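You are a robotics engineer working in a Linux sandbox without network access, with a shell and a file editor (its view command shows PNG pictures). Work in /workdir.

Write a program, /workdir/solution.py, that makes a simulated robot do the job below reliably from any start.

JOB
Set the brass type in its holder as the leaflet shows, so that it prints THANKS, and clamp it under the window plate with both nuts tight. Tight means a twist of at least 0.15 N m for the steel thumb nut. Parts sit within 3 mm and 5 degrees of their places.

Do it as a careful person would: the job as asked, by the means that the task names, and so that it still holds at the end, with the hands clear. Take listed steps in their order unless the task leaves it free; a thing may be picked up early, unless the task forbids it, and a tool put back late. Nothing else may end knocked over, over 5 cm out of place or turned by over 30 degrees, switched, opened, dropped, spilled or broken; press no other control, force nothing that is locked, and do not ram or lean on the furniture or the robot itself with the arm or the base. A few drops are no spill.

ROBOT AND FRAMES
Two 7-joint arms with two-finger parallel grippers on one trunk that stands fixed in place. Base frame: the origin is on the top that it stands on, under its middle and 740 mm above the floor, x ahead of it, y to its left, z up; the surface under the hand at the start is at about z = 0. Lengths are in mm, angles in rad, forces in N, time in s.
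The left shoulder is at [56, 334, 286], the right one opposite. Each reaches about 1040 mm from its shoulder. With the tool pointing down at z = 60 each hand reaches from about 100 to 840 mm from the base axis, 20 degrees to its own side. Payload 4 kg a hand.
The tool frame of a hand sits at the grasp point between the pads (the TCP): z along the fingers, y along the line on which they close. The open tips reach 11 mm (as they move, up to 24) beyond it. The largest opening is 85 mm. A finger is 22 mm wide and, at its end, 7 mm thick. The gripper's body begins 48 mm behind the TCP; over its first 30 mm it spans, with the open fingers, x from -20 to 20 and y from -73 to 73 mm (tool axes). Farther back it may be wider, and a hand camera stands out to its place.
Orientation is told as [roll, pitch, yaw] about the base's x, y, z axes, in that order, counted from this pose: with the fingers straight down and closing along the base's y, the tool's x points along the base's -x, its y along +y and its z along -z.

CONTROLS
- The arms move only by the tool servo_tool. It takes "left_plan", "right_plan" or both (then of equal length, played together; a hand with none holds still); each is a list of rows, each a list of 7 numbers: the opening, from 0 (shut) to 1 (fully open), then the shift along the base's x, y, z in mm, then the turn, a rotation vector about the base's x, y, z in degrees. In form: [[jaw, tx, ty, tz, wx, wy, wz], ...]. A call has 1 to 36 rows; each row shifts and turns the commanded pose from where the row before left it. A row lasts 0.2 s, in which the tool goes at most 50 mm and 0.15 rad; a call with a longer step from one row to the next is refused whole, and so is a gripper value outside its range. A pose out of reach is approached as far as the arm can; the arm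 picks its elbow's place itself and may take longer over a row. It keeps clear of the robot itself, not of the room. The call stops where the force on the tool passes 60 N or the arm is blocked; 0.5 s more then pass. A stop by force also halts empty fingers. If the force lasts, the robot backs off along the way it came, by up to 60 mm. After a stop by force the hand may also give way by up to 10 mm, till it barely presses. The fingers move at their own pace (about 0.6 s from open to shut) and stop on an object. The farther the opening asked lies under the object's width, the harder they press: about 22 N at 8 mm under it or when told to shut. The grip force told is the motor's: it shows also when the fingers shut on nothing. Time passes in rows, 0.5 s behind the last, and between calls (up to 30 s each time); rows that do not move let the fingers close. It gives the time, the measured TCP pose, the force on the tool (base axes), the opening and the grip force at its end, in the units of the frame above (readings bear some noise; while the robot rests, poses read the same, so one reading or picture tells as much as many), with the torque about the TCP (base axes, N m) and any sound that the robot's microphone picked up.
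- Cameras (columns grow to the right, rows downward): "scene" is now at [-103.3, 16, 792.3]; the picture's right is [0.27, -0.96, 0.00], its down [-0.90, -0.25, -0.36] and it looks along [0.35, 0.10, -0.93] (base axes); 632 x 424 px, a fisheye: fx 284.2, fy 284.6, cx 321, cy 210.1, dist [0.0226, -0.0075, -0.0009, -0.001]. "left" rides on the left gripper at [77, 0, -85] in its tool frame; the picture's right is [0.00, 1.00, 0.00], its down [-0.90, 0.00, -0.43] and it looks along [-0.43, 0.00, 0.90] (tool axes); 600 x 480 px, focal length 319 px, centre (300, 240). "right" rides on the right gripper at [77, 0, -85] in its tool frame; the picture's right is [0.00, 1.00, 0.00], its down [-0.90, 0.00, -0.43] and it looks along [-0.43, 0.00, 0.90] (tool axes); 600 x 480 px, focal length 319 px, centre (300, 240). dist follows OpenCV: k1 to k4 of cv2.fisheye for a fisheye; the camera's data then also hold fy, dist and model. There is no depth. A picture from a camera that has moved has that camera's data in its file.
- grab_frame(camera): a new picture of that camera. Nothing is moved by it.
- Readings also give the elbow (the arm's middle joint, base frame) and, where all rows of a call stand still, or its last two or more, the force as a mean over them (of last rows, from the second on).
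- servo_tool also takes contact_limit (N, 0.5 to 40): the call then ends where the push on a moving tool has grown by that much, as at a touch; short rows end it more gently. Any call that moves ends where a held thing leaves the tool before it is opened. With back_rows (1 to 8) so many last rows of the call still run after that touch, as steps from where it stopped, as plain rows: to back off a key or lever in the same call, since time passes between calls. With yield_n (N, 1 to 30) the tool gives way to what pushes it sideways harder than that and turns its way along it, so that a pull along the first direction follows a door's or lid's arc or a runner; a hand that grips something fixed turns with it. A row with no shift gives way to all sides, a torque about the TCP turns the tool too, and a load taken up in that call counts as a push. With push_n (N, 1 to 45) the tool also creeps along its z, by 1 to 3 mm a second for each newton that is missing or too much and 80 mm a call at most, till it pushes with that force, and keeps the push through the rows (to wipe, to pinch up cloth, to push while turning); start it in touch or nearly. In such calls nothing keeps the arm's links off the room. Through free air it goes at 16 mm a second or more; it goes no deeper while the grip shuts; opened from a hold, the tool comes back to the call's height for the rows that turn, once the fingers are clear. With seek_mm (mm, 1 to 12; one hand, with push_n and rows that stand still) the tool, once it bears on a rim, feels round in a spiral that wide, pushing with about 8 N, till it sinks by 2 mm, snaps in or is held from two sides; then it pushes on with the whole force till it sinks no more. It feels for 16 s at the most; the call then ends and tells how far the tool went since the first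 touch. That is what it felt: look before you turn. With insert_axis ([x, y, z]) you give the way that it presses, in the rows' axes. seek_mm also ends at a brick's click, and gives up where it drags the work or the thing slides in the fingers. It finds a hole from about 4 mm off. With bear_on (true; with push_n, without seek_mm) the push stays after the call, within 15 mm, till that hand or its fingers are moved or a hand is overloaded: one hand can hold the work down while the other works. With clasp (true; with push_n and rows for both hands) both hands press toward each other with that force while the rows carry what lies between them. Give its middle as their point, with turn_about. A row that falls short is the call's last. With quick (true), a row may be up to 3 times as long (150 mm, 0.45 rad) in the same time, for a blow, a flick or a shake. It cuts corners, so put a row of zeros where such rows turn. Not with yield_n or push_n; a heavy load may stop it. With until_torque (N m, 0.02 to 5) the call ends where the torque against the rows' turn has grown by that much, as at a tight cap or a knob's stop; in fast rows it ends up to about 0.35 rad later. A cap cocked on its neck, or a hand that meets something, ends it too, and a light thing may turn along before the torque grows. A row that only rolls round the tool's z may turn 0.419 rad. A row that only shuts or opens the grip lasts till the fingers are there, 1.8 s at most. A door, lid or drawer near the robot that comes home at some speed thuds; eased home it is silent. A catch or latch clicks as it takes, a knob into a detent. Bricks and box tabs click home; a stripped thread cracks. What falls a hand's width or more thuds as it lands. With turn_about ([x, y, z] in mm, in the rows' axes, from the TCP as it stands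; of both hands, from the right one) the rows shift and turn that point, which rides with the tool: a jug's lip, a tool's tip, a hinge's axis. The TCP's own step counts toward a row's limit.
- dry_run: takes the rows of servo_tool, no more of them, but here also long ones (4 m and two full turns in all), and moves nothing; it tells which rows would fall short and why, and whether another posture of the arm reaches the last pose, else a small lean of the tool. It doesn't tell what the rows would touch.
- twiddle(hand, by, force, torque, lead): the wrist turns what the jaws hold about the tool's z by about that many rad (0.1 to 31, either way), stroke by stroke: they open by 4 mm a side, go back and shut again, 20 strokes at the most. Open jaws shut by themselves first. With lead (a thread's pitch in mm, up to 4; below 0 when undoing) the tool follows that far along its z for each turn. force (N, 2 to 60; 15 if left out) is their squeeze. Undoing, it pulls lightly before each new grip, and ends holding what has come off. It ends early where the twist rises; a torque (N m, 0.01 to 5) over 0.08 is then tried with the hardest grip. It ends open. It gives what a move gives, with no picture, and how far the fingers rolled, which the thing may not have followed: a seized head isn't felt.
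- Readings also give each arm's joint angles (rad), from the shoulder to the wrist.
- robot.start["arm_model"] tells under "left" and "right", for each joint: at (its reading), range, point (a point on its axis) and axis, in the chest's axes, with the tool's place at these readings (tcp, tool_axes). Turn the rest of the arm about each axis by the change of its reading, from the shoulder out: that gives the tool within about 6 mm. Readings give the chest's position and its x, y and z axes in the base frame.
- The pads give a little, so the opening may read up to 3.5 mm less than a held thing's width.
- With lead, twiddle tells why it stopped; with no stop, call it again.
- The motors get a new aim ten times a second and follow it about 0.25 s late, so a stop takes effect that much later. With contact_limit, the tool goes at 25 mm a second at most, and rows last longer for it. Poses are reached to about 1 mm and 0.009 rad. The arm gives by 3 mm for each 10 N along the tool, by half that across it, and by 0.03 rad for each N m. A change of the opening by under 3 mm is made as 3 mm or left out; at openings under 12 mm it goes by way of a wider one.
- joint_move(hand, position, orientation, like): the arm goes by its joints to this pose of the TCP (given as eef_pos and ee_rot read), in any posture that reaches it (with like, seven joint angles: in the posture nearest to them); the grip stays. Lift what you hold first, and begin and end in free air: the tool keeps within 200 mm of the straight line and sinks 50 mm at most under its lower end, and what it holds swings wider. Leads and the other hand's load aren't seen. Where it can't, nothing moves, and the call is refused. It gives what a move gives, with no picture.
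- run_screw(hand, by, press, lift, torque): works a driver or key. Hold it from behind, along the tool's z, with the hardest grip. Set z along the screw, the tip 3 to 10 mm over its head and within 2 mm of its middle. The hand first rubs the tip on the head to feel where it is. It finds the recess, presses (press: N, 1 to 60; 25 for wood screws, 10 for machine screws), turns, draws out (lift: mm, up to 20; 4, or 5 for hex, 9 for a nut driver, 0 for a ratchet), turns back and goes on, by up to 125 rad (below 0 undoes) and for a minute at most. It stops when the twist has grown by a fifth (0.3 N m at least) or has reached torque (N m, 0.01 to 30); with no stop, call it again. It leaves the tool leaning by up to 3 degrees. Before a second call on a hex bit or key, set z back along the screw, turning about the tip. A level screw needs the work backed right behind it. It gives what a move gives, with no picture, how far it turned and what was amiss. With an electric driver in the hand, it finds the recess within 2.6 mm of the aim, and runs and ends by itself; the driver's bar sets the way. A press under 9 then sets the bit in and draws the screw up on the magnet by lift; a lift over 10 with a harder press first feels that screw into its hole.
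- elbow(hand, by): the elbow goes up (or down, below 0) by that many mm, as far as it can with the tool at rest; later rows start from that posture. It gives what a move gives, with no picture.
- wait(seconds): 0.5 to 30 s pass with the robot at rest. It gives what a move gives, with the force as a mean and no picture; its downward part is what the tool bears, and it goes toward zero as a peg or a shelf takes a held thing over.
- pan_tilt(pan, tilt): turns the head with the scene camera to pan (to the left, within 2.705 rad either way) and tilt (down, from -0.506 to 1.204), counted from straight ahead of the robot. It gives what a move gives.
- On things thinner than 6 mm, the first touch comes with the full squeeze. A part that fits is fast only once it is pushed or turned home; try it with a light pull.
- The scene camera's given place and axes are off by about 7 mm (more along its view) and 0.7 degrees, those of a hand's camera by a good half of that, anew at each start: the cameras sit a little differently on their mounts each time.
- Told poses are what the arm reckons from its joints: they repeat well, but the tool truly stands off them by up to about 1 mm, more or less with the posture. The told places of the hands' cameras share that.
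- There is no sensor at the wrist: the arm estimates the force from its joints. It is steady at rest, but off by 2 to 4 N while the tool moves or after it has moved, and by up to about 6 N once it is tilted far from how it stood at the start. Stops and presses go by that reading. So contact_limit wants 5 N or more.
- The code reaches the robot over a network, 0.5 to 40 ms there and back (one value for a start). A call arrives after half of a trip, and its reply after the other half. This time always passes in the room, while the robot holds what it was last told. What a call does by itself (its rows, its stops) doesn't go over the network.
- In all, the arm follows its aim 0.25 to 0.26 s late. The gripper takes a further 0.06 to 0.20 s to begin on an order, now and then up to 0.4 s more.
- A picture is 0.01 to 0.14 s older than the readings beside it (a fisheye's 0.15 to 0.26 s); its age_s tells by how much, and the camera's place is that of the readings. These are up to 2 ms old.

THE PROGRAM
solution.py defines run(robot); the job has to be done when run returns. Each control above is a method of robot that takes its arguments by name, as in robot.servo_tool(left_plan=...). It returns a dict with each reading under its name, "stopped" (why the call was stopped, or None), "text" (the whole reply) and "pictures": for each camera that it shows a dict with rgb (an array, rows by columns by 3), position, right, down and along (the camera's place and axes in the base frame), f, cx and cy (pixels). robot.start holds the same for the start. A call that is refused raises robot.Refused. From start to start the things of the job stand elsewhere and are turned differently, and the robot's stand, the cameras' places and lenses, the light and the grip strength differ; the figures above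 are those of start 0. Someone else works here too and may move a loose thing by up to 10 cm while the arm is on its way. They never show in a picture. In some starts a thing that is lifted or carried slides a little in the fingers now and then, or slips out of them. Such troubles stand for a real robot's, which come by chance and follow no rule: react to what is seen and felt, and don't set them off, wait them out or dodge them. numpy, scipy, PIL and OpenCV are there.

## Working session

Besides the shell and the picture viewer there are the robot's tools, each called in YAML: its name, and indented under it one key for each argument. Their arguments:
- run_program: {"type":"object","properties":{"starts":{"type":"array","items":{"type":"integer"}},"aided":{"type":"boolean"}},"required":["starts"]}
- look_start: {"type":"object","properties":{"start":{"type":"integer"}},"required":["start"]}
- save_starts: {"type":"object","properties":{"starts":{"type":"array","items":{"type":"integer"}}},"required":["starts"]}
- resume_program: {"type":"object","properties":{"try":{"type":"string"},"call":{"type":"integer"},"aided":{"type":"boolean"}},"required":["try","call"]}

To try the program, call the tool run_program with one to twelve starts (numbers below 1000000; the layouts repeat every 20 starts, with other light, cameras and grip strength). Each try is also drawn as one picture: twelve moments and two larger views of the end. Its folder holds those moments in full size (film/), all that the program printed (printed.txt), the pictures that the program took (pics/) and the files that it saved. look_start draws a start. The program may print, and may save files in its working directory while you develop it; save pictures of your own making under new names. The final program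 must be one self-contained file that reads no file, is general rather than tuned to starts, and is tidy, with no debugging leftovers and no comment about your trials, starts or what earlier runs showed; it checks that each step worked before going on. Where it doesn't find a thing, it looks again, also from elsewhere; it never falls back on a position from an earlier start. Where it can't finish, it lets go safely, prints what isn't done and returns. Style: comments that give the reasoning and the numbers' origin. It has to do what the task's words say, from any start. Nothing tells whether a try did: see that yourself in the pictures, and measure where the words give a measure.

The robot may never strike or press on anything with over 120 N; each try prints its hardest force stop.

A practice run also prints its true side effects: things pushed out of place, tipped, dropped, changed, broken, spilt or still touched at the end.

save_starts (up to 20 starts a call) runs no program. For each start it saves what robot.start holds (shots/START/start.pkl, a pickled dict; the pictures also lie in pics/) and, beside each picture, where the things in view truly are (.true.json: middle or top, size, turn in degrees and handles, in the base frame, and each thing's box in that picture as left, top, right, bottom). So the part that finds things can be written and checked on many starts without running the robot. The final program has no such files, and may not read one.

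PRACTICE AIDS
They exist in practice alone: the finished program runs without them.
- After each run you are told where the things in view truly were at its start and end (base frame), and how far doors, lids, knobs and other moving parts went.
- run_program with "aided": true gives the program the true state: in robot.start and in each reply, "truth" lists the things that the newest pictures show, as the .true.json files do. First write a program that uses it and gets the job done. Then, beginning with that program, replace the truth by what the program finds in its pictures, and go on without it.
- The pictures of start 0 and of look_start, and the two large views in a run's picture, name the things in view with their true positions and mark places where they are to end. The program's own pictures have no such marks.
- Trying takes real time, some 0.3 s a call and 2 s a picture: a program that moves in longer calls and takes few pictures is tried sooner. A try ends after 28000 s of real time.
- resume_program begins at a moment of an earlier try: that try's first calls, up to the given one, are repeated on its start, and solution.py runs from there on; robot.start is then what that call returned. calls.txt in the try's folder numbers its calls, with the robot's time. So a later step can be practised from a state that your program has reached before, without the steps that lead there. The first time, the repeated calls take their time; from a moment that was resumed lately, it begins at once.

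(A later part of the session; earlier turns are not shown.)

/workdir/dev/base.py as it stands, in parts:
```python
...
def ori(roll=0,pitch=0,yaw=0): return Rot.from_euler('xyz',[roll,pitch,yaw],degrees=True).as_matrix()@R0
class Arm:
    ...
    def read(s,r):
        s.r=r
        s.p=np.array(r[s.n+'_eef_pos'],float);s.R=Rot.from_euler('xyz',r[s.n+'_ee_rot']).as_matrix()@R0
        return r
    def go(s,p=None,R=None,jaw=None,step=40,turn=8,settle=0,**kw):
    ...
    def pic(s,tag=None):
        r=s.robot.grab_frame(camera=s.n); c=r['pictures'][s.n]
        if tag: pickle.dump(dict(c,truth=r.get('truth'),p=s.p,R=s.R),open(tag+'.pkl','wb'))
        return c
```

View /workdir/w/a.png

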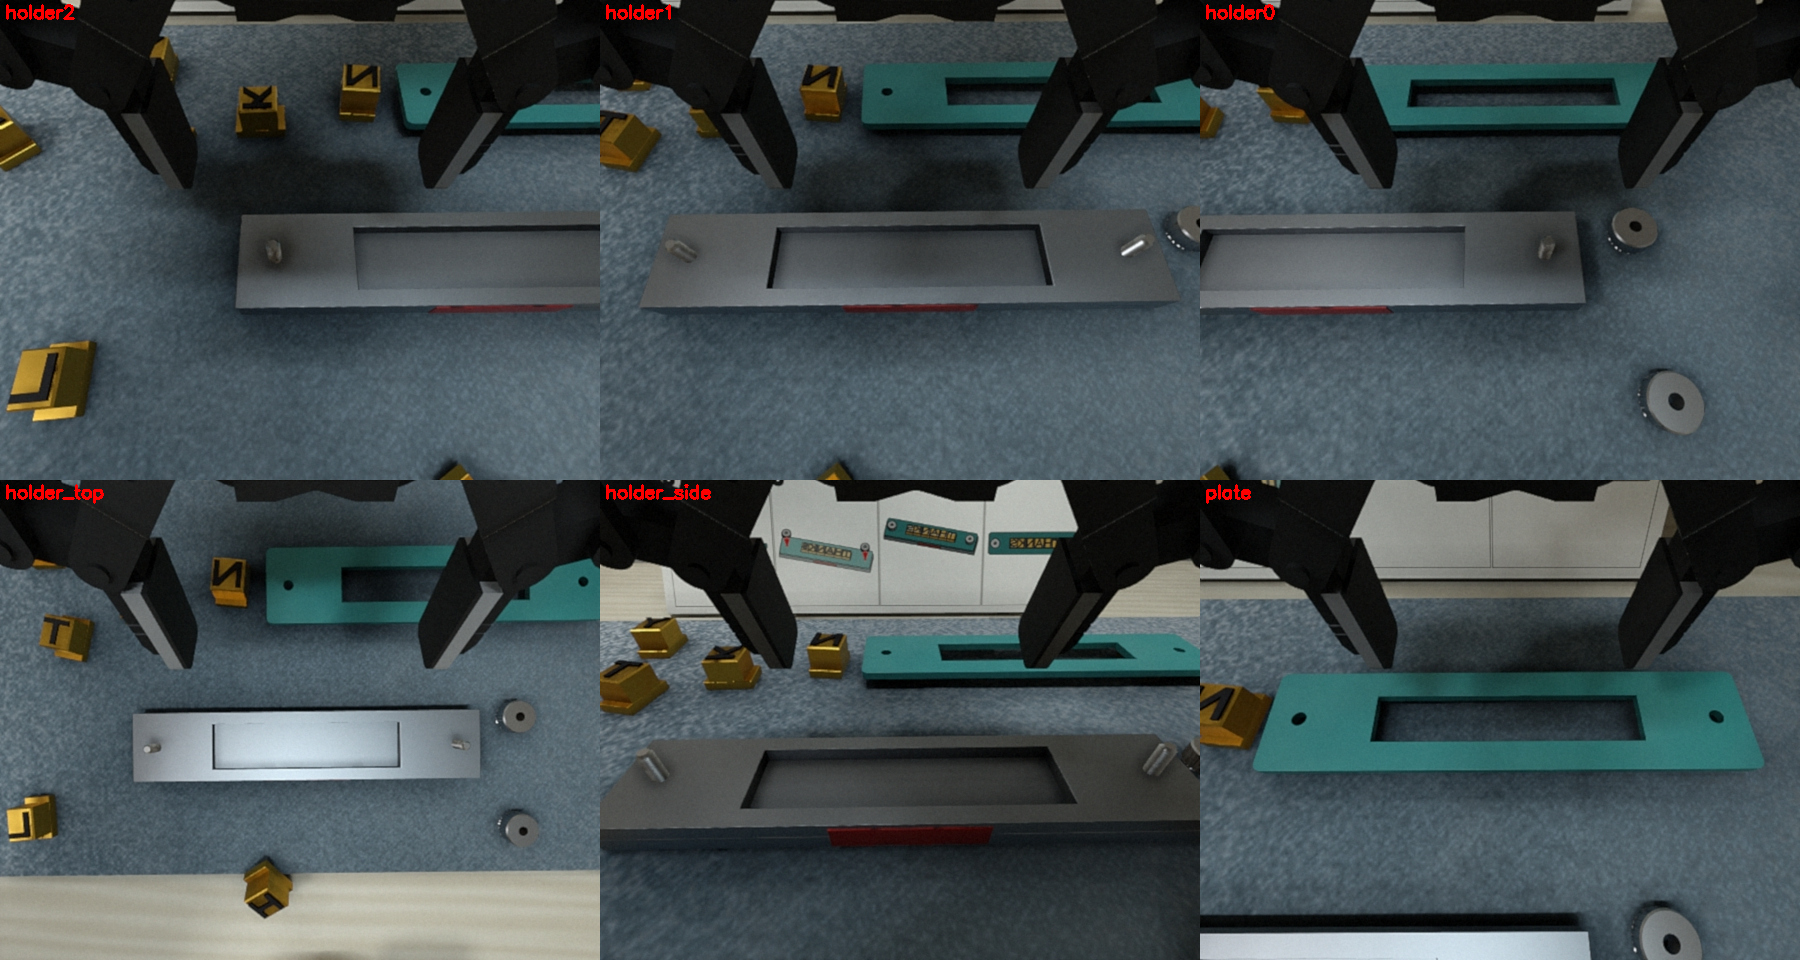

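View /workdir/w/b.png

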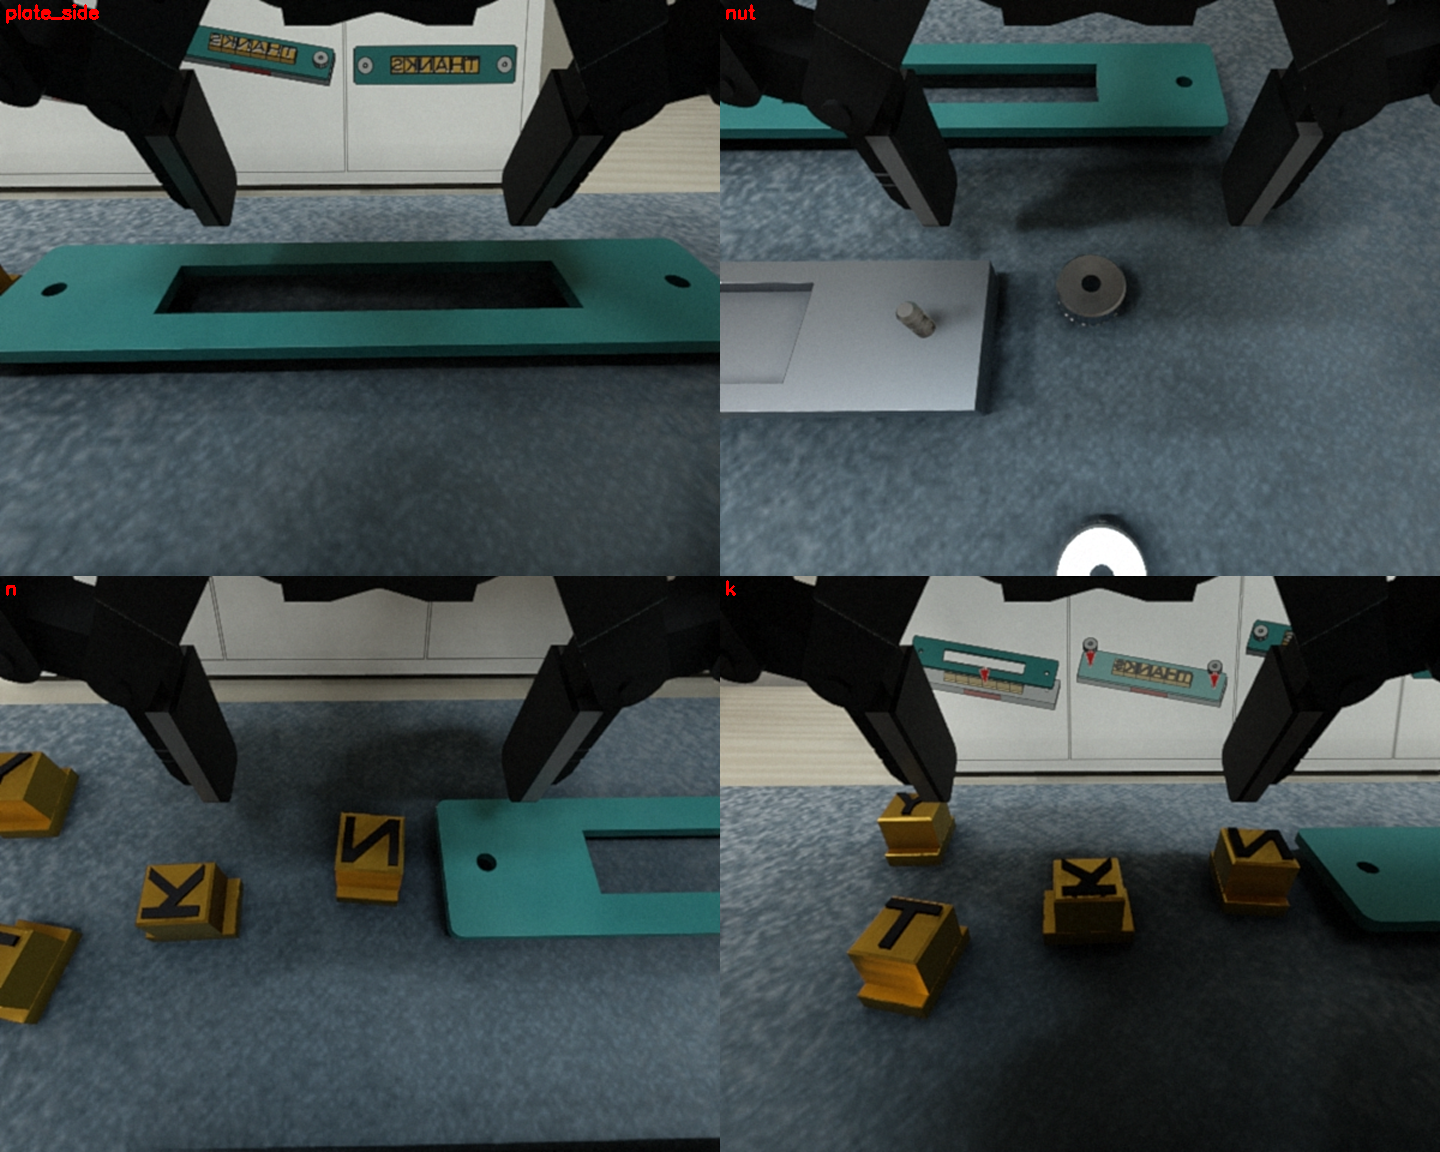

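```bash
cd /workdir; cat > dev/crop.py <<'EOF'
import sys,pickle,cv2,numpy as np
def load(f): return pickle.load(open(f,'rb'))
def crop(f,x,y,w,h,s,gam=.6):
    im=load(f)['rgb'][::-1,::-1,::-1] if isinstance(f,str) else f
    c=np.ascontiguousarray(im[y:y+h,x:x+w]);c=(255*(c/255.)**gam).astype(np.uint8)
    return cv2.resize(c,None,fx=s,fy=s,interpolation=cv2.INTER_CUBIC)
EOF
python3 -c "
import sys;sys.path.insert(0,'dev')
from crop import *
d='runs/002_start0/'
a=[crop(d+'k.pkl',255,220,100,100,5),crop(d+'k.pkl',95,260,120,110,5)[:500,:500],crop(d+'n.pkl',260,185,100,100,5),crop(d+'n.pkl',105,220,100,100,5),crop(d+'nut.pkl',120,220,100,100,5),crop(d+'nut.pkl',260,190,100,100,5)]
cv2.imwrite('w/a.png',np.vstack([np.hstack(a[:3]),np.hstack(a[3:])]))
"
```

```text
(no output)
```

View /workdir/w/a.png

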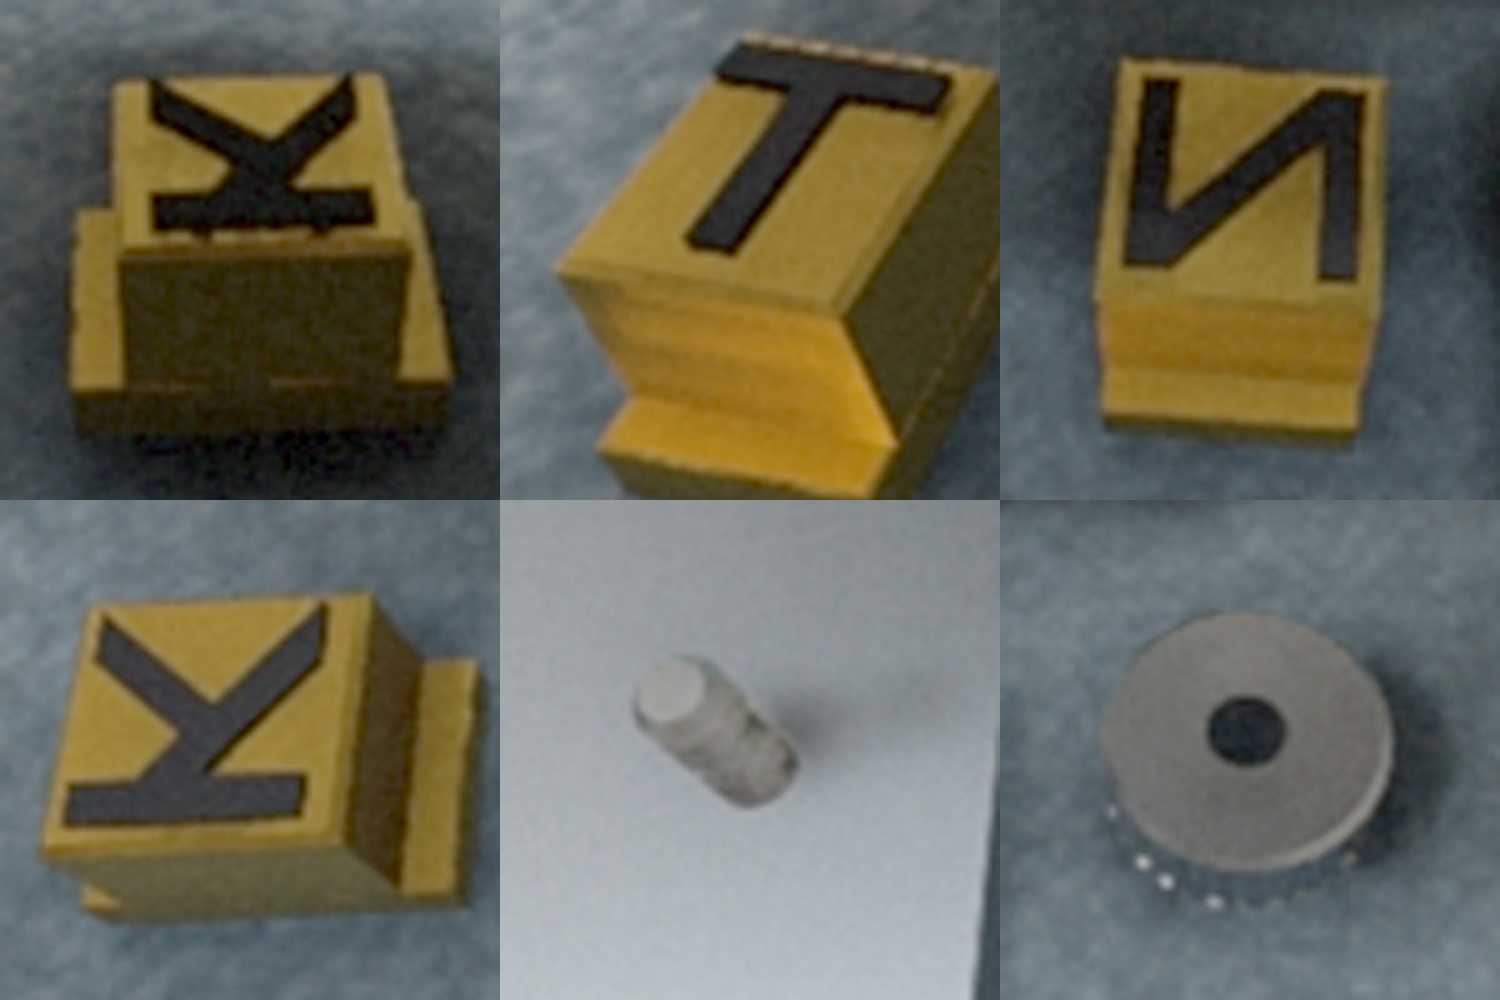

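```bash
cd /workdir; cat >> dev/base.py <<'EOF'
CAM_P=np.array([77.,0,-85.])
def look(A,X,yaw,pitch,dist,row=220,roll=0,tag=None):
    R=ori(roll,pitch,yaw)
    al=np.array([-.43,0,.903]);dn=np.array([-.903,0,-.43])
    ray=al+dn*(row-240)/319.3;ray/=np.linalg.norm(ray)
    p=np.array(X)-R@(CAM_P+ray*dist)
    if np.linalg.norm(p[:2]-A.p[:2])>5 or True:
        z=max(p[2],A.p[2],75)
        if A.p[2]<z-1 and A.p[2]<75: A.go([*A.p[:2],75])
        A.go([*p[:2],max(p[2],75)],R,settle=2 if p[2]>=75 else 0)
        if p[2]<75: A.go(p,R,settle=2)
    print(tag,np.round(p),np.round(A.p-p,1),np.round(np.degrees(Rot.from_matrix(A.R@R.T).as_rotvec()),2))
    return A.pic(tag)
EOF
cat dev/base.py > solution.py; cat >> solution.py <<'EOF'
def run(robot):
    L=Arm(robot,'left');Rr=Arm(robot,'right')
    Rr.go([380,-400,300])
    L.go([350,200,200],settle=2)
    for k in range(8):
        r=L.read(robot.servo_tool(left_plan=[[1,0.2,0,0,0,0,0.1]]));print('small',L.p,r['left_ee_rot'],r['clock'])
    for k in range(4):
        r=L.read(robot.servo_tool(left_plan=[[1,0,0,0,0,0,0]]));print('zero',L.p,r['left_ee_rot'],r['clock'])
    for k in range(4):
        r=L.read(robot.servo_tool(left_plan=[[1,-0.5,0,0,0,0,0]]));print('back',L.p,r['left_ee_rot'],r['clock'])
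    H=[242,14,20]
    for i,(yaw,pitch,d) in enumerate([(0,0,170),(0,20,190),(0,-25,170),(45,0,190),(90,0,190),(90,-20,180),(135,0,190),(90,20,200),(-45,0,190),(-90,0,190),(-90,-20,180)]):
        look(L,H,yaw,pitch,d,row=180,tag=f'H{i}')
    look(L,[242,70,20],-45,0,130,row=220,tag='H11')
    look(L,[242,-50,20],0,0,130,row=220,tag='H12')
    P=[352,-76,23]
    for i,(yaw,pitch,d) in enumerate([(0,0,170),(0,20,190),(0,-25,170),(-45,0,190),(-90,0,190),(45,0,190)]):
        look(L,P,yaw,pitch,d,row=180,tag=f'P{i}')
    for n,X in dict(n=(356,66),k=(339,127),t=(319,180),y=(385,200),a=(322,279),s=(260,343),l=(190,204)).items():
        for i,(yaw,pitch,d) in enumerate([(0,15,125),(-60,-10,125),(60,-10,125)]):
            look(L,[*X,25],yaw,pitch,d,row=200,tag=f'{n}{i}')
    for i,(yaw,pitch,d) in enumerate([(180-60,10,135),(180-30,-10,135),(-100,-10,135)]):
        if i==2: L.go([250,100,150],ori(0,0,0))
        look(L,[139,41,25],yaw,pitch,d,row=200,tag=f'h{i}')
    L.go([250,100,150],ori(0,0,0))
    L.go([400,470,120],ori(0,0,0))
    for j in (1,.8,.6,.5,.4,.3,.25,.15,0):
        r=L.go(jaw=j,settle=5);print(j,r['left_width']);L.pic(f'jaw{int(r["left_width"]*10)}')
    print(robot.dry_run(left_plan=[[1,-380,-265,-90,0,0,0]]))
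    print(robot.dry_run(right_plan=[[1,-360,605,-270,0,0,0]]))
EOF
```

```text
(no output)
```

run_program:
  starts: [0]

```text
start 0: the program ran to its end; ended at 192 s after 172 calls; force stops 0; side effects: none; picture: runs/003_start0/film.png
truly, at the start (base frame, mm): type holder middle [242.0, 14.0, 24.0], turned -90.0 degrees; brass letter t type middle [319.0, 180.0, 20.0], turned -102.0 degrees; brass letter h type middle [139.0, 41.0, 17.0], turned 126.0 degrees; brass letter a type middle [322.0, 279.0, 20.0], turned -46.0 degrees; brass letter n type middle [356.0, 66.0, 20.0], turned -95.0 degrees; brass letter k type middle [339.0, 127.0, 20.0], turned -178.0 degrees; brass letter s type middle [260.0, 343.0, 20.0], turned -144.0 degrees; window plate middle [352.0, -76.0, 21.0], turned -90.0 degrees; steel thumb nut middle [181.0, -138.0, 13.0], turned 71.0 degrees; steel thumb nut middle [261.0, -136.0, 13.0], turned 62.0 degrees; brass letter y type middle [385.0, 200.0, 20.0], turned -89.0 degrees; stamp leaflet middle [564.0, 35.0, 133.0], turned -90.0 degrees; type project board middle [297.0, 14.0, 9.0], turned -90.0 degrees; brass letter l type middle [190.0, 204.0, 20.0], turned -85.0 degrees; floral paper pad middle [569.0, 570.0, 14.0], turned -97.0 degrees; script paper pad middle [574.0, 575.0, 5.0], turned -86.0 degrees
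truly, at the end (base frame, mm): type holder middle [242.0, 14.0, 24.0], turned -90.0 degrees; brass letter t type middle [319.0, 180.0, 20.0], turned -102.0 degrees; brass letter h type middle [139.0, 41.0, 17.0], turned 126.0 degrees; brass letter a type middle [277.0, 233.0, 20.0], turned -47.0 degrees; brass letter n type middle [356.0, 66.0, 20.0], turned -95.0 degrees; brass letter k type middle [339.0, 127.0, 20.0], turned -178.0 degrees; brass letter s type middle [260.0, 343.0, 20.0], turned -144.0 degrees; window plate middle [352.0, -76.0, 21.0], turned -90.0 degrees; steel thumb nut middle [181.0, -138.0, 13.0], turned 71.0 degrees; steel thumb nut middle [261.0, -136.0, 13.0], turned 62.0 degrees; floral paper pad middle [569.0, 570.0, 14.0], turned -97.0 degrees; script paper pad middle [574.0, 575.0, 5.0], turned -86.0 degrees; brass letter y type middle [385.0, 200.0, 20.0], turned -89.0 degrees; brass letter l type middle [190.0, 204.0, 20.0], turned -85.0 degrees; lace bobbin middle [594.0, -525.0, 45.0], turned 90.0 degrees
-0.2   0.04 -0.09]
H12 [271. -50.  56.] [-0.5  0.7 -0.2] [-0.23 -0.29  0.29]
P0 [386. -76. 102.] [0.7 0.5 0.3] [ 0.12  0.29 -0.29]
P1 [412. -76. 106.] [-0.2 -0.1 -0. ] [ 0. -0.  0.]
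P2 [349. -76. 109.] [ 0.3 -0.6 -0.2] [-0.16  0.02  0.04]
P3 [372. -96. 122.] [-0.8  0.3 -0.3] [ 0.2  -0.2   0.02]
P4 [ 352. -104.  122.] [ 0.5  0.3 -0.2] [-0.11  0.29 -0.13]
P5 [372. -56. 122.] [ 1.  -1.4  0. ] [0.16 0.   0.09]
n0 [401.  66.  48.] [ 0.3 -0.3  0.2] [ 0.11 -0.22  0.09]
n1 [372.  39.  65.] [-0.8 -0.   0.4] [ 0.06  0.3  -0.03]
n2 [372.  93.  65.] [-0.7 -0.1 -0.8] [ 0.13  0.06 -0.22]
k0 [384. 127.  48.] [-0.1  0.5  0.2] [-0.06  0.07  0.01]
k1 [355. 100.  65.] [-0.9  0.2  0. ] [ 0.23  0.   -0.08]
k2 [355. 154.  65.] [-0.5  1.  -0.1] [ 0.32  0.27 -0.23]
t0 [364. 180.  48.] [-0.9 -0.1  0.1] [ 0.39 -0.33  0.07]
t1 [335. 153.  65.] [-0.3  0.2  0.2] [-0.11  0.26 -0.15]
t2 [335. 207.  65.] [ 0.1  0.4 -0.1] [ 0.23 -0.   -0.28]
y0 [430. 200.  48.] [-0.   0.1  0.1] [ 0.17 -0.22  0.07]
y1 [401. 173.  65.] [-0.1 -0.7  0.3] [ 0.29 -0.09  0.17]
y2 [401. 227.  65.] [-0.3 -0.6 -0.2] [ 0.03 -0.34 -0.29]
a0 [367. 279.  48.] [-0.7  0.1  0.1] [-0.06  0.01  0.13]
a1 [338. 252.  65.] [-0.9 -0.1  0.1] [-0.08  0.08  0.28]
a2 [338. 306.  65.] [-0.4  0.6 -0.4] [-0.09 -0.21 -0.28]
s0 [305. 343.  48.] [-0.7  0.6  0. ] [ 0.28  0.13 -0.07]
s1 [276. 316.  65.] [ 7.   5.5 10. ] [ 2.87  5.07 12.18]
s2 [276. 370.  65.] [ 10.1 -44.4  10. ] [ -3.49   5.35 -99.27]
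l0 [235. 204.  48.] [-1.   0.1  0.4] [-0.17  0.18 -0.13]
l1 [206. 177.  65.] [12.7  8.1 11.3] [ 5.46  9.04 21.84]
l2 [206. 231.  65.] [ 14.1 -44.6  11.5] [ -5.04   9.84 -90.25]
h0 [118.  77.  61.] [80.9 81.2 15.5] [   5.66   -7.91 -114.38]
h1 [116.  54.  74.] [0.5 0.  0.8] [-0.39  0.12 -0.33]
h2 [134.  15.  74.] [0.  0.2 0.2] [ 0.27 -0.28  0.06]
1 85.3
0.8 68.5
0.6 51.2
0.5 42.4
0.4 34.4
0.3 25.2
0.25 21.2
0.15 13.2
0 0.0
{'stopped': None, 'text': 'left hand would fall short: row 1 (row 1: joint 4 at its end (1 is at the shoulder); short by 301.0 mm and 0.0 rad; no clear posture reaches the last pose from here; it does with the tool turned by [0.367, 0.367, 0.0] rad about the base axes)', 'left hand would fall short': 'row 1 (row 1: joint 4 at its end (1 is at the shoulder); short by 301.0 mm and 0.0 rad; no clear posture reaches the last pose from here; it does with the tool turned by [0.367, 0.367, 0.0] rad about the base axes)', 'pictures': {}}
{'stopped': None, 'text': 'every row is in reach', 'every row is in reach': '', 'pictures': {}}
```

```bash
cd /workdir; head -32 runs/003_start0/printed.txt; python3 - <<'EOF'
import pickle,numpy as np
np.set_printoptions(precision=4,suppress=True)
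for t in ['H0','H3','H4','H9','P3']:
    c=pickle.load(open(f'runs/003_start0/{t}.pkl','rb'))
    Rc=np.array([c['right'],c['down'],c['along']]).T
    print(t,c['R'].T@(c['position']-c['p']),(c['R'].T@Rc).T.ravel(),c['age_s'],c['position'])
EOF
```

```text
small [350.  199.5 200.2] [0.0, 0.0, 0.002] 5.3
small [350.  199.6 200.2] [0.0, 0.0, 0.002] 6.0
small [350.  199.6 200.2] [0.0, 0.0, 0.002] 6.8
small [350.4 199.8 200. ] [-0.002, -0.001, 0.011] 7.5
small [350.4 199.9 200.1] [0.0, -0.001, 0.011] 8.2
small [350.4 199.9 200. ] [0.0, -0.001, 0.011] 8.9
small [351.5 200.3 199.7] [0.0, -0.001, 0.011] 9.7
small [351.4 200.3 199.7] [0.0, -0.001, 0.011] 10.4
zero [351.4 200.3 199.7] [0.0, -0.001, 0.011] 11.1
zero [351.4 200.3 199.7] [0.0, -0.001, 0.011] 11.9
zero [351.4 200.3 199.7] [0.0, -0.001, 0.011] 12.6
zero [351.4 200.3 199.7] [0.0, -0.001, 0.011] 13.3
back [350.3 200.  199.8] [0.0, 0.001, 0.011] 14.1
back [350.3 200.  199.9] [0.0, -0.001, 0.011] 14.8
back [350.3 200.  199.8] [0.0, -0.001, 0.011] 15.5
back [349.4 199.4 199.9] [0.0, -0.001, 0.011] 16.2
H0 [276.  14.  99.] [ 0.1  0.9 -0.5] [-0.17  0.11  0.17]
H1 [302.  14. 103.] [-0.6  0.   0.5] [ 0.05 -0.12  0.21]
H2 [239.  14. 106.] [ 0.5 -0.4 -0.4] [ 0.21  0.08 -0.19]
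H3 [262.  34. 119.] [ 0.6 -0.4  0.3] [-0.12  0.12 -0.02]
H4 [242.  42. 119.] [-0.3 -0.5 -0.6] [0.29 0.06 0.13]
H5 [242.  13. 114.] [0.5 0.4 1. ] [-0.23 -0.16  0.13]
H6 [222.  34. 119.] [ 0.3 -0.2 -0.3] [-0.12  0.12 -0.3 ]
H7 [242.  75. 113.] [-0.3 -0.2 -0.6] [ 0.18 -0.16 -0.1 ]
H8 [262.  -6. 119.] [-0.3 -0.4  0.4] [0.12 0.12 0.02]
H9 [242. -14. 119.] [0.4 0.2 0.2] [-0.17  0.11 -0.13]
H10 [242.  15. 114.] [-0.5  0.2 -0.5] [ 0.   -0.16  0.16]
H11 [262.  50.  56.] [ 0.   0.5 -0.1] [-0.2   0.04 -0.09]
H12 [271. -50.  56.] [-0.5  0.7 -0.2] [-0.23 -0.29  0.29]
P0 [386. -76. 102.] [0.7 0.5 0.3] [ 0.12  0.29 -0.29]
P1 [412. -76. 106.] [-0.2 -0.1 -0. ] [ 0. -0.  0.]
P2 [349. -76. 109.] [ 0.3 -0.6 -0.2] [-0.16  0.02  0.04]
H0 [ 77.8684   0.2789 -84.7457] [-0.0007  1.      0.0014 -0.9028 -0.0001 -0.4302 -0.4302 -0.0016  0.9028] 0.022 [197.9  15.2 183.7]
H3 [ 76.9763   0.7473 -84.8695] [ 0.      1.0001  0.0009 -0.9039  0.0004 -0.4278 -0.4278 -0.0008  0.9039] 0.015 [207.9 -20.  204.1]
H4 [ 76.3765   0.8538 -84.5821] [-0.0018  1.     -0.0013 -0.9035 -0.0022 -0.4284 -0.4284  0.0004  0.9036] 0.029 [241.1 -34.9 202.3]
H9 [ 77.0449  -1.2392 -84.4292] [ 0.0007  1.      0.0008 -0.9015  0.0011 -0.4328 -0.4328 -0.0004  0.9015] 0.042 [241.5  63.1 203.1]
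P3 [ 77.9942  -0.3233 -84.7027] [-0.0004  1.      0.0013 -0.902   0.0002 -0.4317 -0.4316 -0.0013  0.902 ] 0.046 [315.6 -41.2 206.1]
```

```bash
cd /workdir; cat dev/base.py > solution.py; cat >> solution.py <<'EOF'
def run(robot):
    L=Arm(robot,'left');Rr=Arm(robot,'right')
    Rr.go([380,-400,300])
    L.go([250,30,120],ori(0,0,90),settle=2)
    log=[]
    def st(tag,row,n=1,**kw):
        r=L.read(robot.servo_tool(left_plan=[row]*n,**kw));log.append((tag,row,n,r['left_eef_pos'],r['left_ee_rot'],r['left_joint angles'],r['left_ft_force'],r['clock']))
    st('0',[1,0,0,0,0,0,0])
    for k in range(25): st('x',[1,0.25,0,0,0,0,0])
    for k in range(25): st('-x',[1,-0.25,0,0,0,0,0])
    for k in range(25): st('z',[1,0,0,-0.5,0,0,0])
    for k in range(15): st('w',[1,0,0,0,0,0,0.1])
    for k in range(15): st('-w',[1,0,0,0,0,0,-0.1])
    for k in range(6):
        d=np.random.randn(3)*5
        st('out',[1,*map(float,d),0,0,0]);st('in',[1,*map(float,-d),0,0,0])
    for k in range(4):
        st('out',[1,0,0,10,0,0,0]);st('in',[1,0,0,-10,0,0,0])
    for k in range(4):
        st('out',[1,0,0,10,0,0,0]);st('inslow',[1,0,0,-1,0,0,0],10)
    for k in range(3):
        st('out',[1,0,0,10,0,0,0]);st('incontact',[1,0,0,-10,0,0,0],contact_limit=8)
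    pickle.dump(log,open('log.pkl','wb'))
EOF
```

```text
(no output)
```

run_program:
  starts: [0]

```text
start 0: the program ran to its end; ended at 116 s after 142 calls; force stops 0; side effects: none; picture: runs/004_start0/film.png
truly, at the start (base frame, mm): type holder middle [242.0, 14.0, 24.0], turned -90.0 degrees; brass letter t type middle [319.0, 180.0, 20.0], turned -102.0 degrees; brass letter h type middle [139.0, 41.0, 17.0], turned 126.0 degrees; brass letter a type middle [322.0, 279.0, 20.0], turned -46.0 degrees; brass letter n type middle [356.0, 66.0, 20.0], turned -95.0 degrees; brass letter k type middle [339.0, 127.0, 20.0], turned -178.0 degrees; brass letter s type middle [260.0, 343.0, 20.0], turned -144.0 degrees; window plate middle [352.0, -76.0, 21.0], turned -90.0 degrees; steel thumb nut middle [181.0, -138.0, 13.0], turned 71.0 degrees; steel thumb nut middle [261.0, -136.0, 13.0], turned 62.0 degrees; brass letter y type middle [385.0, 200.0, 20.0], turned -89.0 degrees; stamp leaflet middle [564.0, 35.0, 133.0], turned -90.0 degrees; type project board middle [297.0, 14.0, 9.0], turned -90.0 degrees; brass letter l type middle [190.0, 204.0, 20.0], turned -85.0 degrees; floral paper pad middle [569.0, 570.0, 14.0], turned -97.0 degrees; script paper pad middle [574.0, 575.0, 5.0], turned -86.0 degrees
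truly, at the end (base frame, mm): type holder middle [242.0, 14.0, 24.0], turned -90.0 degrees; brass letter t type middle [319.0, 180.0, 20.0], turned -102.0 degrees; brass letter h type middle [139.0, 41.0, 17.0], turned 126.0 degrees; brass letter a type middle [322.0, 279.0, 20.0], turned -46.0 degrees; brass letter n type middle [356.0, 66.0, 20.0], turned -95.0 degrees; brass letter k type middle [339.0, 127.0, 20.0], turned -178.0 degrees; brass letter s type middle [260.0, 343.0, 20.0], turned -144.0 degrees; window plate middle [352.0, -76.0, 21.0], turned -90.0 degrees; steel thumb nut middle [181.0, -138.0, 13.0], turned 71.0 degrees; steel thumb nut middle [261.0, -136.0, 13.0], turned 62.0 degrees; type project board middle [297.0, 14.0, 9.0], turned -90.0 degrees; brass letter l type middle [190.0, 204.0, 20.0], turned -85.0 degrees; brass letter y type middle [385.0, 200.0, 20.0], turned -89.0 degrees; stamp leaflet middle [564.0, 35.0, 133.0], turned -90.0 degrees; lace bobbin middle [594.0, -525.0, 45.0], turned 90.0 degrees
```

```bash
cd /workdir; python3 - <<'EOF'
import pickle,numpy as np
np.set_printoptions(precision=2,suppress=True,linewidth=200)
log=pickle.load(open('runs/004_start0/log.pkl','rb'))
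cmd=np.zeros(6);p0=np.array(log[0][3]);q0=np.array(log[0][5]);last=None
for tag,row,n,p,rot,q,f,t in log:
    cmd+=np.array(row[1:])*n
    s=f"{(np.array(q)-q0)*1000}"
    if (s!=last or tag.startswith('in')) and tag!='out': print(tag,cmd[[0,2,5]],np.array(p)-p0-cmd[:3],np.array(rot)*1000,s)
    last=s
print(np.degrees(q0))
EOF
```

```text
0 [0. 0. 0.] [0. 0. 0.] [   2.   -2. 1568.] [0. 0. 0. 0. 0. 0. 0.]
x [0.5 0.  0. ] [0.1 0.5 0. ] [   2.   -2. 1568.] [-2.  1.  0. -2.  0.  0.  3.]
x [1.75 0.   0.  ] [ 0.35 -0.3  -0.1 ] [   4.   -2. 1568.] [-4.  3.  0. -5.  2.  1.  5.]
x [3. 0. 0.] [-0.1  0.  -0.3] [   2.   -2. 1568.] [-5.  3.  0. -5.  2.  1.  9.]
x [3.25 0.   0.  ] [-0.45  0.   -0.4 ] [   4.   -2. 1568.] [-5.  5.  0. -5.  2.  1.  7.]
x [3.5 0.  0. ] [-0.7  0.  -0.4] [   2.   -2. 1568.] [-5.  3.  0. -5.  2.  1.  7.]
x [4.5 0.  0. ] [-0.7  0.3 -0.2] [   2.   -2. 1568.] [-9.  5.  0. -7.  2.  1. 10.]
x [5.25 0.   0.  ] [-1.55  0.3  -0.2 ] [   2.   -2. 1568.] [-7.  5.  0. -7.  2.  1. 10.]
x [5.75 0.   0.  ] [-0.85  0.6  -0.4 ] [   2.   -2. 1568.] [-11.   5.   0.  -7.   2.   3.  14.]
x [6. 0. 0.] [-1.3  0.6 -0.5] [   4.   -2. 1568.] [-11.   5.   0.  -7.   2.   3.  12.]
-x [5. 0. 0.] [-1.4  0.4 -0.3] [   2.   -2. 1568.] [-7.  5.  0. -7.  2.  1. 10.]
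-x [4.75 0.   0.  ] [-1.05  0.3  -0.3 ] [   2.   -2. 1568.] [-9.  5.  0. -7.  2.  1. 10.]
-x [3.75 0.   0.  ] [-0.85  0.1  -0.4 ] [   2.   -2. 1568.] [-5.  5.  0. -5.  2.  1.  7.]
-x [2.5 0.  0. ] [-1.  -0.2 -0.6] [   2.   -2. 1568.] [-2.  3.  0. -5.  2.  1.  3.]
-x [2.25 0.   0.  ] [-0.65 -0.2  -0.5 ] [   2.   -2. 1568.] [-4.  3.  0. -5.  2.  1.  5.]
-x [1.25 0.   0.  ] [-0.15  0.2  -0.3 ] [   2.   -2. 1566.] [-2.  1.  0. -2.  2.  0.  3.]
-x [1. 0. 0.] [ 0.2  0.4 -0.6] [   4.   -2. 1568.] [-2.  3.  0. -2.  2.  0.  3.]
-x [0.5 0.  0. ] [-0.2 -0.3 -0.6] [   2.   -2. 1568.] [ 0.  3. -1. -2.  2. -2.  0.]
z [ 0. -1.  0.] [ 0.1 -0.1 -0.8] [   4.   -3. 1568.] [ 0.  5.  0.  0.  3. -4.  0.]
z [ 0. -2.  0.] [ 0.2  0.2 -0.7] [   4.   -3. 1568.] [ 2.  7.  0.  2.  3. -7. -2.]
z [ 0. -3.  0.] [ 0.3 -0.1 -0.9] [   4.   -3. 1568.] [  2.  10.   2.   3.   5. -11.  -2.]
z [ 0.  -3.5  0. ] [ 0.4 -0.2 -0.3] [   2.   -2. 1568.] [  2.   8.   2.   3.   5. -11.  -2.]
z [ 0. -4.  0.] [ 0.2 -0.2 -1. ] [   2.   -2. 1568.] [  3.  12.   2.   3.   7. -14.  -4.]
z [ 0. -5.  0.] [ 0.3 -0.1 -0.9] [   2.   -2. 1568.] [  3.  14.   4.   5.   7. -18.  -5.]
z [ 0. -6.  0.] [ 0.2 -0.1 -0.9] [   2.   -2. 1568.] [  3.  15.   4.   7.   9. -21.  -5.]
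z [ 0. -7.  0.] [ 0.2 -0.2 -0.9] [   2.   -2. 1568.] [  5.  17.   4.   7.  10. -25.  -7.]
z [ 0. -8.  0.] [ 0.5  0.  -1.2] [   2.   -2. 1568.] [  5.  21.   6.   9.  10. -28.  -7.]
z [ 0. -9.  0.] [ 0.3  0.  -0.6] [   4.   -2. 1568.] [  7.  22.   6.  10.  12. -32.  -9.]
z [  0. -10.   0.] [ 0.3  0.  -1. ] [   4.   -3. 1568.] [  7.  24.   7.  10.  12. -34. -11.]
z [  0. -11.   0.] [ 0.2 -0.2 -1. ] [   4.   -3. 1568.] [  7.  28.   7.  12.  14. -37. -11.]
z [  0.  -11.5   0. ] [ 0.2 -0.3 -0.3] [   2.   -2. 1568.] [  7.  26.   7.  12.  14. -37. -11.]
z [  0. -12.   0.] [ 0.2  0.  -1. ] [   4.   -3. 1568.] [  9.  29.   9.  14.  16. -40. -12.]
w [  0.  -12.5   0.2] [ 0.3 -0.1 -0.4] [   2.   -2. 1576.] [ 10.  29.  11.  14.  14. -40. -19.]
w [  0.  -12.5   0.3] [ 0.3 -0.1 -0.3] [   2.   -2. 1576.] [ 10.  28.  11.  14.  14. -40. -19.]
w [  0.  -12.5   0.4] [ 0.3 -0.1 -0.4] [   2.   -2. 1576.] [ 10.  29.  11.  14.  14. -40. -19.]
w [  0.  -12.5   0.7] [ 0.3 -0.1 -0.4] [   2.   -2. 1585.] [ 12.  28.  13.  14.  12. -42. -26.]
w [  0.  -12.5   0.8] [ 0.3 -0.1 -0.4] [   2.   -2. 1585.] [ 12.  28.  13.  14.  12. -40. -26.]
w [  0.  -12.5   1.2] [ 0.3 -0.1 -0.4] [   1.   -2. 1593.] [ 14.  28.  16.  14.  10. -42. -33.]
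-w [  0.  -12.5   1. ] [ 0.3 -0.1 -0.4] [   2.   -1. 1585.] [ 12.  28.  13.  14.  12. -42. -26.]
-w [  0.  -12.5   0.9] [ 0.3 -0.1 -0.5] [   2.   -1. 1585.] [ 12.  29.  13.  14.  12. -42. -26.]
-w [  0.  -12.5   0.8] [ 0.3 -0.1 -0.4] [   2.   -1. 1585.] [ 12.  28.  13.  14.  12. -42. -26.]
-w [  0.  -12.5   0.5] [ 0.3 -0.1 -0.4] [   2.   -2. 1574.] [ 10.  29.  11.  14.  14. -40. -19.]
-w [  0.  -12.5   0.4] [ 0.3  0.  -0.5] [   2.   -2. 1576.] [ 10.  29.  11.  14.  14. -42. -19.]
-w [  0.  -12.5   0. ] [ 0.3 -0.1 -0.4] [   2.   -2. 1566.] [  9.  29.   7.  14.  16. -40. -12.]
in [  0.  -12.5   0. ] [ 0.3  0.6 -0.7] [   2.   -2. 1568.] [  7.  29.   7.  16.  16. -42. -12.]
in [  0.  -12.5   0. ] [ 0.  -0.1 -0.7] [   4.   -4. 1568.] [  7.  29.   7.  14.  16. -40. -14.]
in [  0.  -12.5   0. ] [ 0.4 -0.1 -0.9] [   2.   -2. 1568.] [  9.  29.   7.  14.  17. -44. -14.]
in [  0.  -12.5   0. ] [ 0.   0.2 -0.9] [   2.   -4. 1568.] [  7.  29.   7.  16.  17. -42. -14.]
in [  0.  -12.5   0. ] [-0.3  0.5 -0.7] [   2.   -2. 1568.] [  7.  28.   6.  16.  17. -44. -16.]
in [  0.  -12.5   0. ] [ 0.2  0.3 -0.6] [   1.   -2. 1565.] [  7.  28.   6.  14.  19. -42. -16.]
in [  0.  -12.5   0. ] [ 0.1  0.3 -0.3] [   3.   -3. 1567.] [  5.  29.   4.  14.  17. -40. -16.]
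in [  0.  -12.5   0. ] [-0.2  0.  -0.6] [   3.   -3. 1567.] [  3.  29.   2.  14.  19. -42. -18.]
in [  0.  -12.5   0. ] [-0.2 -0.2 -0.8] [   3.   -3. 1567.] [  3.  31.   0.  14.  21. -42. -19.]
in [  0.  -12.5   0. ] [ 0.3  0.  -0.7] [   3.   -3. 1567.] [  2.  31.   0.  14.  21. -40. -19.]
inslow [  0.  -12.5   0. ] [ 0.1  0.5 -0.5] [   3.   -3. 1567.] [  0.  29.  -1.  14.  22. -40. -19.]
inslow [  0.  -12.5   0. ] [ 0.   0.4 -0.5] [   3.   -3. 1567.] [  0.  29.  -3.  14.  22. -40. -21.]
inslow [  0.  -12.5   0. ] [ 0.   0.4 -0.5] [   3.   -3. 1567.] [  0.  29.  -3.  14.  24. -40. -21.]
inslow [  0.  -12.5   0. ] [-0.2 -0.1 -0.9] [   3.   -3. 1567.] [  0.  31.  -5.  14.  26. -40. -23.]
incontact [  0.  -12.5   0. ] [-0.2  0.5 -0.7] [   3.   -3. 1567.] [ -2.  31.  -7.  16.  26. -40. -23.]
incontact [  0.  -12.5   0. ] [-0.2 -0.3 -0.6] [   3.   -3. 1567.] [ -2.  31.  -8.  12.  26. -39. -24.]
incontact [  0.  -12.5   0. ] [ 0.   0.2 -0.6] [   3.   -3. 1567.] [ -4.  31.  -8.  14.  28. -40. -26.]
[ 45.61  23.32 -15.53 118.6    9.51  39.42  22.8 ]
```

```bash
cd /workdir; cat > dev/geo.py <<'EOF'
import pickle,numpy as np,cv2
from scipy.spatial.transform import Rotation as Rot
from scipy.optimize import least_squares
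from scipy.ndimage import map_coordinates
np.set_printoptions(precision=2,suppress=True,linewidth=200)
def load(f):
    c=pickle.load(open(f,'rb'));M=np.array([c['right'],c['down'],c['along']]).T
    u,_,vt=np.linalg.svd(M);c['Rc']=u@vt;c['pc']=np.array(c['position'],float);return c
def rv(w): return Rot.from_rotvec(w).as_matrix()
def cam(c,d=np.zeros(6)): return c['Rc']@rv(np.radians(d[3:])),c['pc']+c['Rc']@d[:3]
def proj(C,X,f=319.3,cx=299.5,cy=239.5):
    q=(X-C[1])@C[0];return np.stack([cx+f*q[...,0]/q[...,2],cy+f*q[...,1]/q[...,2]],-1)
def seg(a,b,n,m=.08):
    a=np.array(a,float);b=np.array(b,float);t=np.linspace(m,1-m,n)[:,None];return a+t*(b-a),np.tile((b-a)/np.linalg.norm(b-a),(n,1))
def rect(L,W,z,n,k):
    c=[(-L/2,-W/2,z),(L/2,-W/2,z),(L/2,W/2,z),(-L/2,W/2,z)]
    return [seg(c[i],c[(i+1)%4],n if i%2==0 else k) for i in range(4)]
def circ(x,y,z,r,n):
    a=np.arange(n)*2*np.pi/n;return np.c_[x+r*np.cos(a),y+r*np.sin(a),z+0*a],np.c_[-np.sin(a),np.cos(a),0*a]
def search(img,uv,nr,r):
    s=np.arange(-r-1,r+1.01,.25);t=np.c_[-nr[:,1],nr[:,0]]
    pr=0
    for k in (-1.5,0,1.5):
        P=uv[:,None]+s[None,:,None]*nr[:,None]+k*t[:,None]
        pr=pr+cv2.remap(img,P[...,0].astype('f4'),P[...,1].astype('f4'),cv2.INTER_CUBIC)/3
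    g=np.linalg.norm(pr[:,4:]-pr[:,:-4],axis=-1);s=s[2:-2]
    i=np.clip((g*np.exp(-.5*(s/r)**2)).argmax(1),2,len(s)-3);n=np.arange(len(i))
    for _ in range(2):
        i=np.clip(i+np.argmax(np.c_[g[n,i-1],g[n,i],g[n,i+1]],1)-1,2,len(s)-3)
    a,b,c=g[n,i-2],g[n,i],g[n,i+2]
    return s[i]+np.clip(.5*.5*(a-c)/np.minimum(a-2*b+c,-1e-6),-.5,.5),b
FING=np.zeros((480,600),np.uint8)
for P in ([(0,285),(100,330),(150,285),(185,285),(185,345),(130,430),(140,480),(0,480)],):
    cv2.fillPoly(FING,[np.array(P)],1);cv2.fillPoly(FING,[np.array([(590-x if x else 600,y) for x,y in P])],1)
FING[450:]=1;FING=cv2.dilate(FING,np.ones((13,13)))
def free(uv):
    ok=(uv[:,0]>6)&(uv[:,0]<593)&(uv[:,1]>6)&(uv[:,1]<473);i=np.clip(uv,0,[599,479]).astype(int);return ok&(FING[i[:,1],i[:,0]]==0)
def fit(views,model,x0,prior,rads=(12,8,5,3,2,1.5,1.5),sig_v=(.4,.05),verbose=True,d0=None,dsig=(5,.5)):
    """model(x,campos)->list of (pts,tan,visible) in base frame."""
    nx=len(x0);z=np.r_[x0,np.zeros(6) if d0 is None else d0,np.zeros(6*len(views))];z0=z.copy()
    sg=np.r_[prior,[dsig[0]]*3,[dsig[1]]*3,np.tile([sig_v[0]]*3+[sig_v[1]]*3,len(views))]
    C=lambda z,i:cam(views[i],z[nx:nx+6]+z[nx+6+6*i:nx+12+6*i])
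    for r in rads:
        obs=[]
        for i,v in enumerate(views):
            E=model(z[:nx],C(z,i)[1],i);X=np.vstack([e[0] for e in E]);T=np.vstack([e[1] for e in E]);vis=np.concatenate([np.broadcast_to(e[2],len(e[0])) for e in E])
            uv=proj(C(z,i),X);t=proj(C(z,i),X+T*.1)-uv;t/=np.linalg.norm(t,axis=1)[:,None];nr=np.c_[t[:,1],-t[:,0]]
            o,g=search(v['rgb'].astype('f4'),uv,nr,r);ok=vis&free(uv)&(g>5)
            obs.append((ok,(uv+o[:,None]*nr)[ok],nr[ok],C(z,i)[1]))
        def res(z):
            return np.concatenate([((proj(C(z,i),np.vstack([e[0] for e in model(z[:nx],cp,i)])[ok])-q)*nr).sum(1) for i,(ok,q,nr,cp) in enumerate(obs)])
        e0=res(z);J=np.array([(res(z+1e-3*np.eye(len(z))[k])-e0)/1e-3 for k in range(len(z))]).T;dz=np.zeros(len(z))
        for _ in range(8):
            e=e0+J@dz;w=1/(1+(e/(r/5))**2)/(r/2)**2
            H=J.T@(J*w[:,None])+np.diag(sg**-2.);dz-=np.linalg.solve(H,J.T@(w*e)+(z+dz-z0)/sg**2)
        z=z+dz;e=res(z)
    if verbose: print('n',len(e),'mad',np.median(abs(e)),'x',z[:nx],'\n sd',np.sqrt(np.diag(np.linalg.inv(H)))[:nx+6],'\n cam',z[nx:nx+6])
    return z[:nx],z[nx:nx+6],z[nx+6:].reshape(-1,6)
def draw(v,C,E,s=2,box=None,gam=.7):
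    im=cv2.resize((255*(v['rgb'][:,:,::-1]/255.)**gam).astype('u1'),None,fx=s,fy=s,interpolation=cv2.INTER_CUBIC)
    for e in E:
        for p,ok in zip(proj(C,e[0]),np.broadcast_to(e[2],len(e[0]))):
            if ok: cv2.circle(im,tuple(np.round(((p+.5)*s-.5)*16).astype(int)),16,(0,0,255),-1,cv2.LINE_AA,4)
    if box is not None: x,y,w,h=box;im=im[int(y*s):int((y+h)*s),int(x*s):int((x+w)*s)]
    return im
def place(E,R,p): return [(e[0]@R.T+p,e[1]@R.T,e[2]) for e in E]
EOF
cat > dev/m1.py <<'EOF'
import sys;sys.path.insert(0,'dev')
from geo import *
V=[load(f'runs/003_start0/P{i}.pkl') for i in range(6)]
def plate(x,cp,i):
    R=rv([0,0,np.radians(x[3])]);p=x[:3];L,W,l,w,hx,hr=x[4:10];c=R.T@(cp-p)
    E=[(*e,True) for e in rect(L,W,0,30,10)+rect(l,w,0,24,6)+[circ(hx,0,0,hr,12),circ(-hx,0,0,hr,12)]]
    return place(E,R,p)
x,d,dv=fit(V,plate,[352,-76,23,-90,232,52,127,23,105,3.4],[3,3,1,1,1,1,3,2,3,1])
print(dv)
np.save('w/d3.npy',d)
cv2.imwrite('w/a.png',np.vstack([draw(V[i],cam(V[i],d+dv[i]),plate(x,V[i]['pc'],i),2,(0,90,600,190)) for i in (0,2)]))
EOF
python3 dev/m1.py
```

```text
n 912 mad 0.10754972298945609 x [351.4  -75.33  22.96 -89.65 232.22  52.16 129.12  24.15 101.12   3.28] 
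 sd [0.26 0.27 0.61 0.21 0.92 0.21 0.52 0.11 0.41 0.04 0.41 0.52 0.87 0.1  0.12 0.18] 
 cam [ 0.25  0.99  6.11 -0.33  0.01  0.18]
[[ 0.01  0.1   0.07 -0.01  0.   -0.01]
 [ 0.1  -0.21  0.07  0.01  0.01 -0.01]
 [-0.01  0.04 -0.14 -0.01 -0.01  0.02]
 [-0.03  0.03  0.05  0.    0.    0.  ]
 [ 0.05 -0.09  0.19  0.01  0.   -0.  ]
 [-0.12  0.13 -0.19 -0.01 -0.01 -0.  ]]
```

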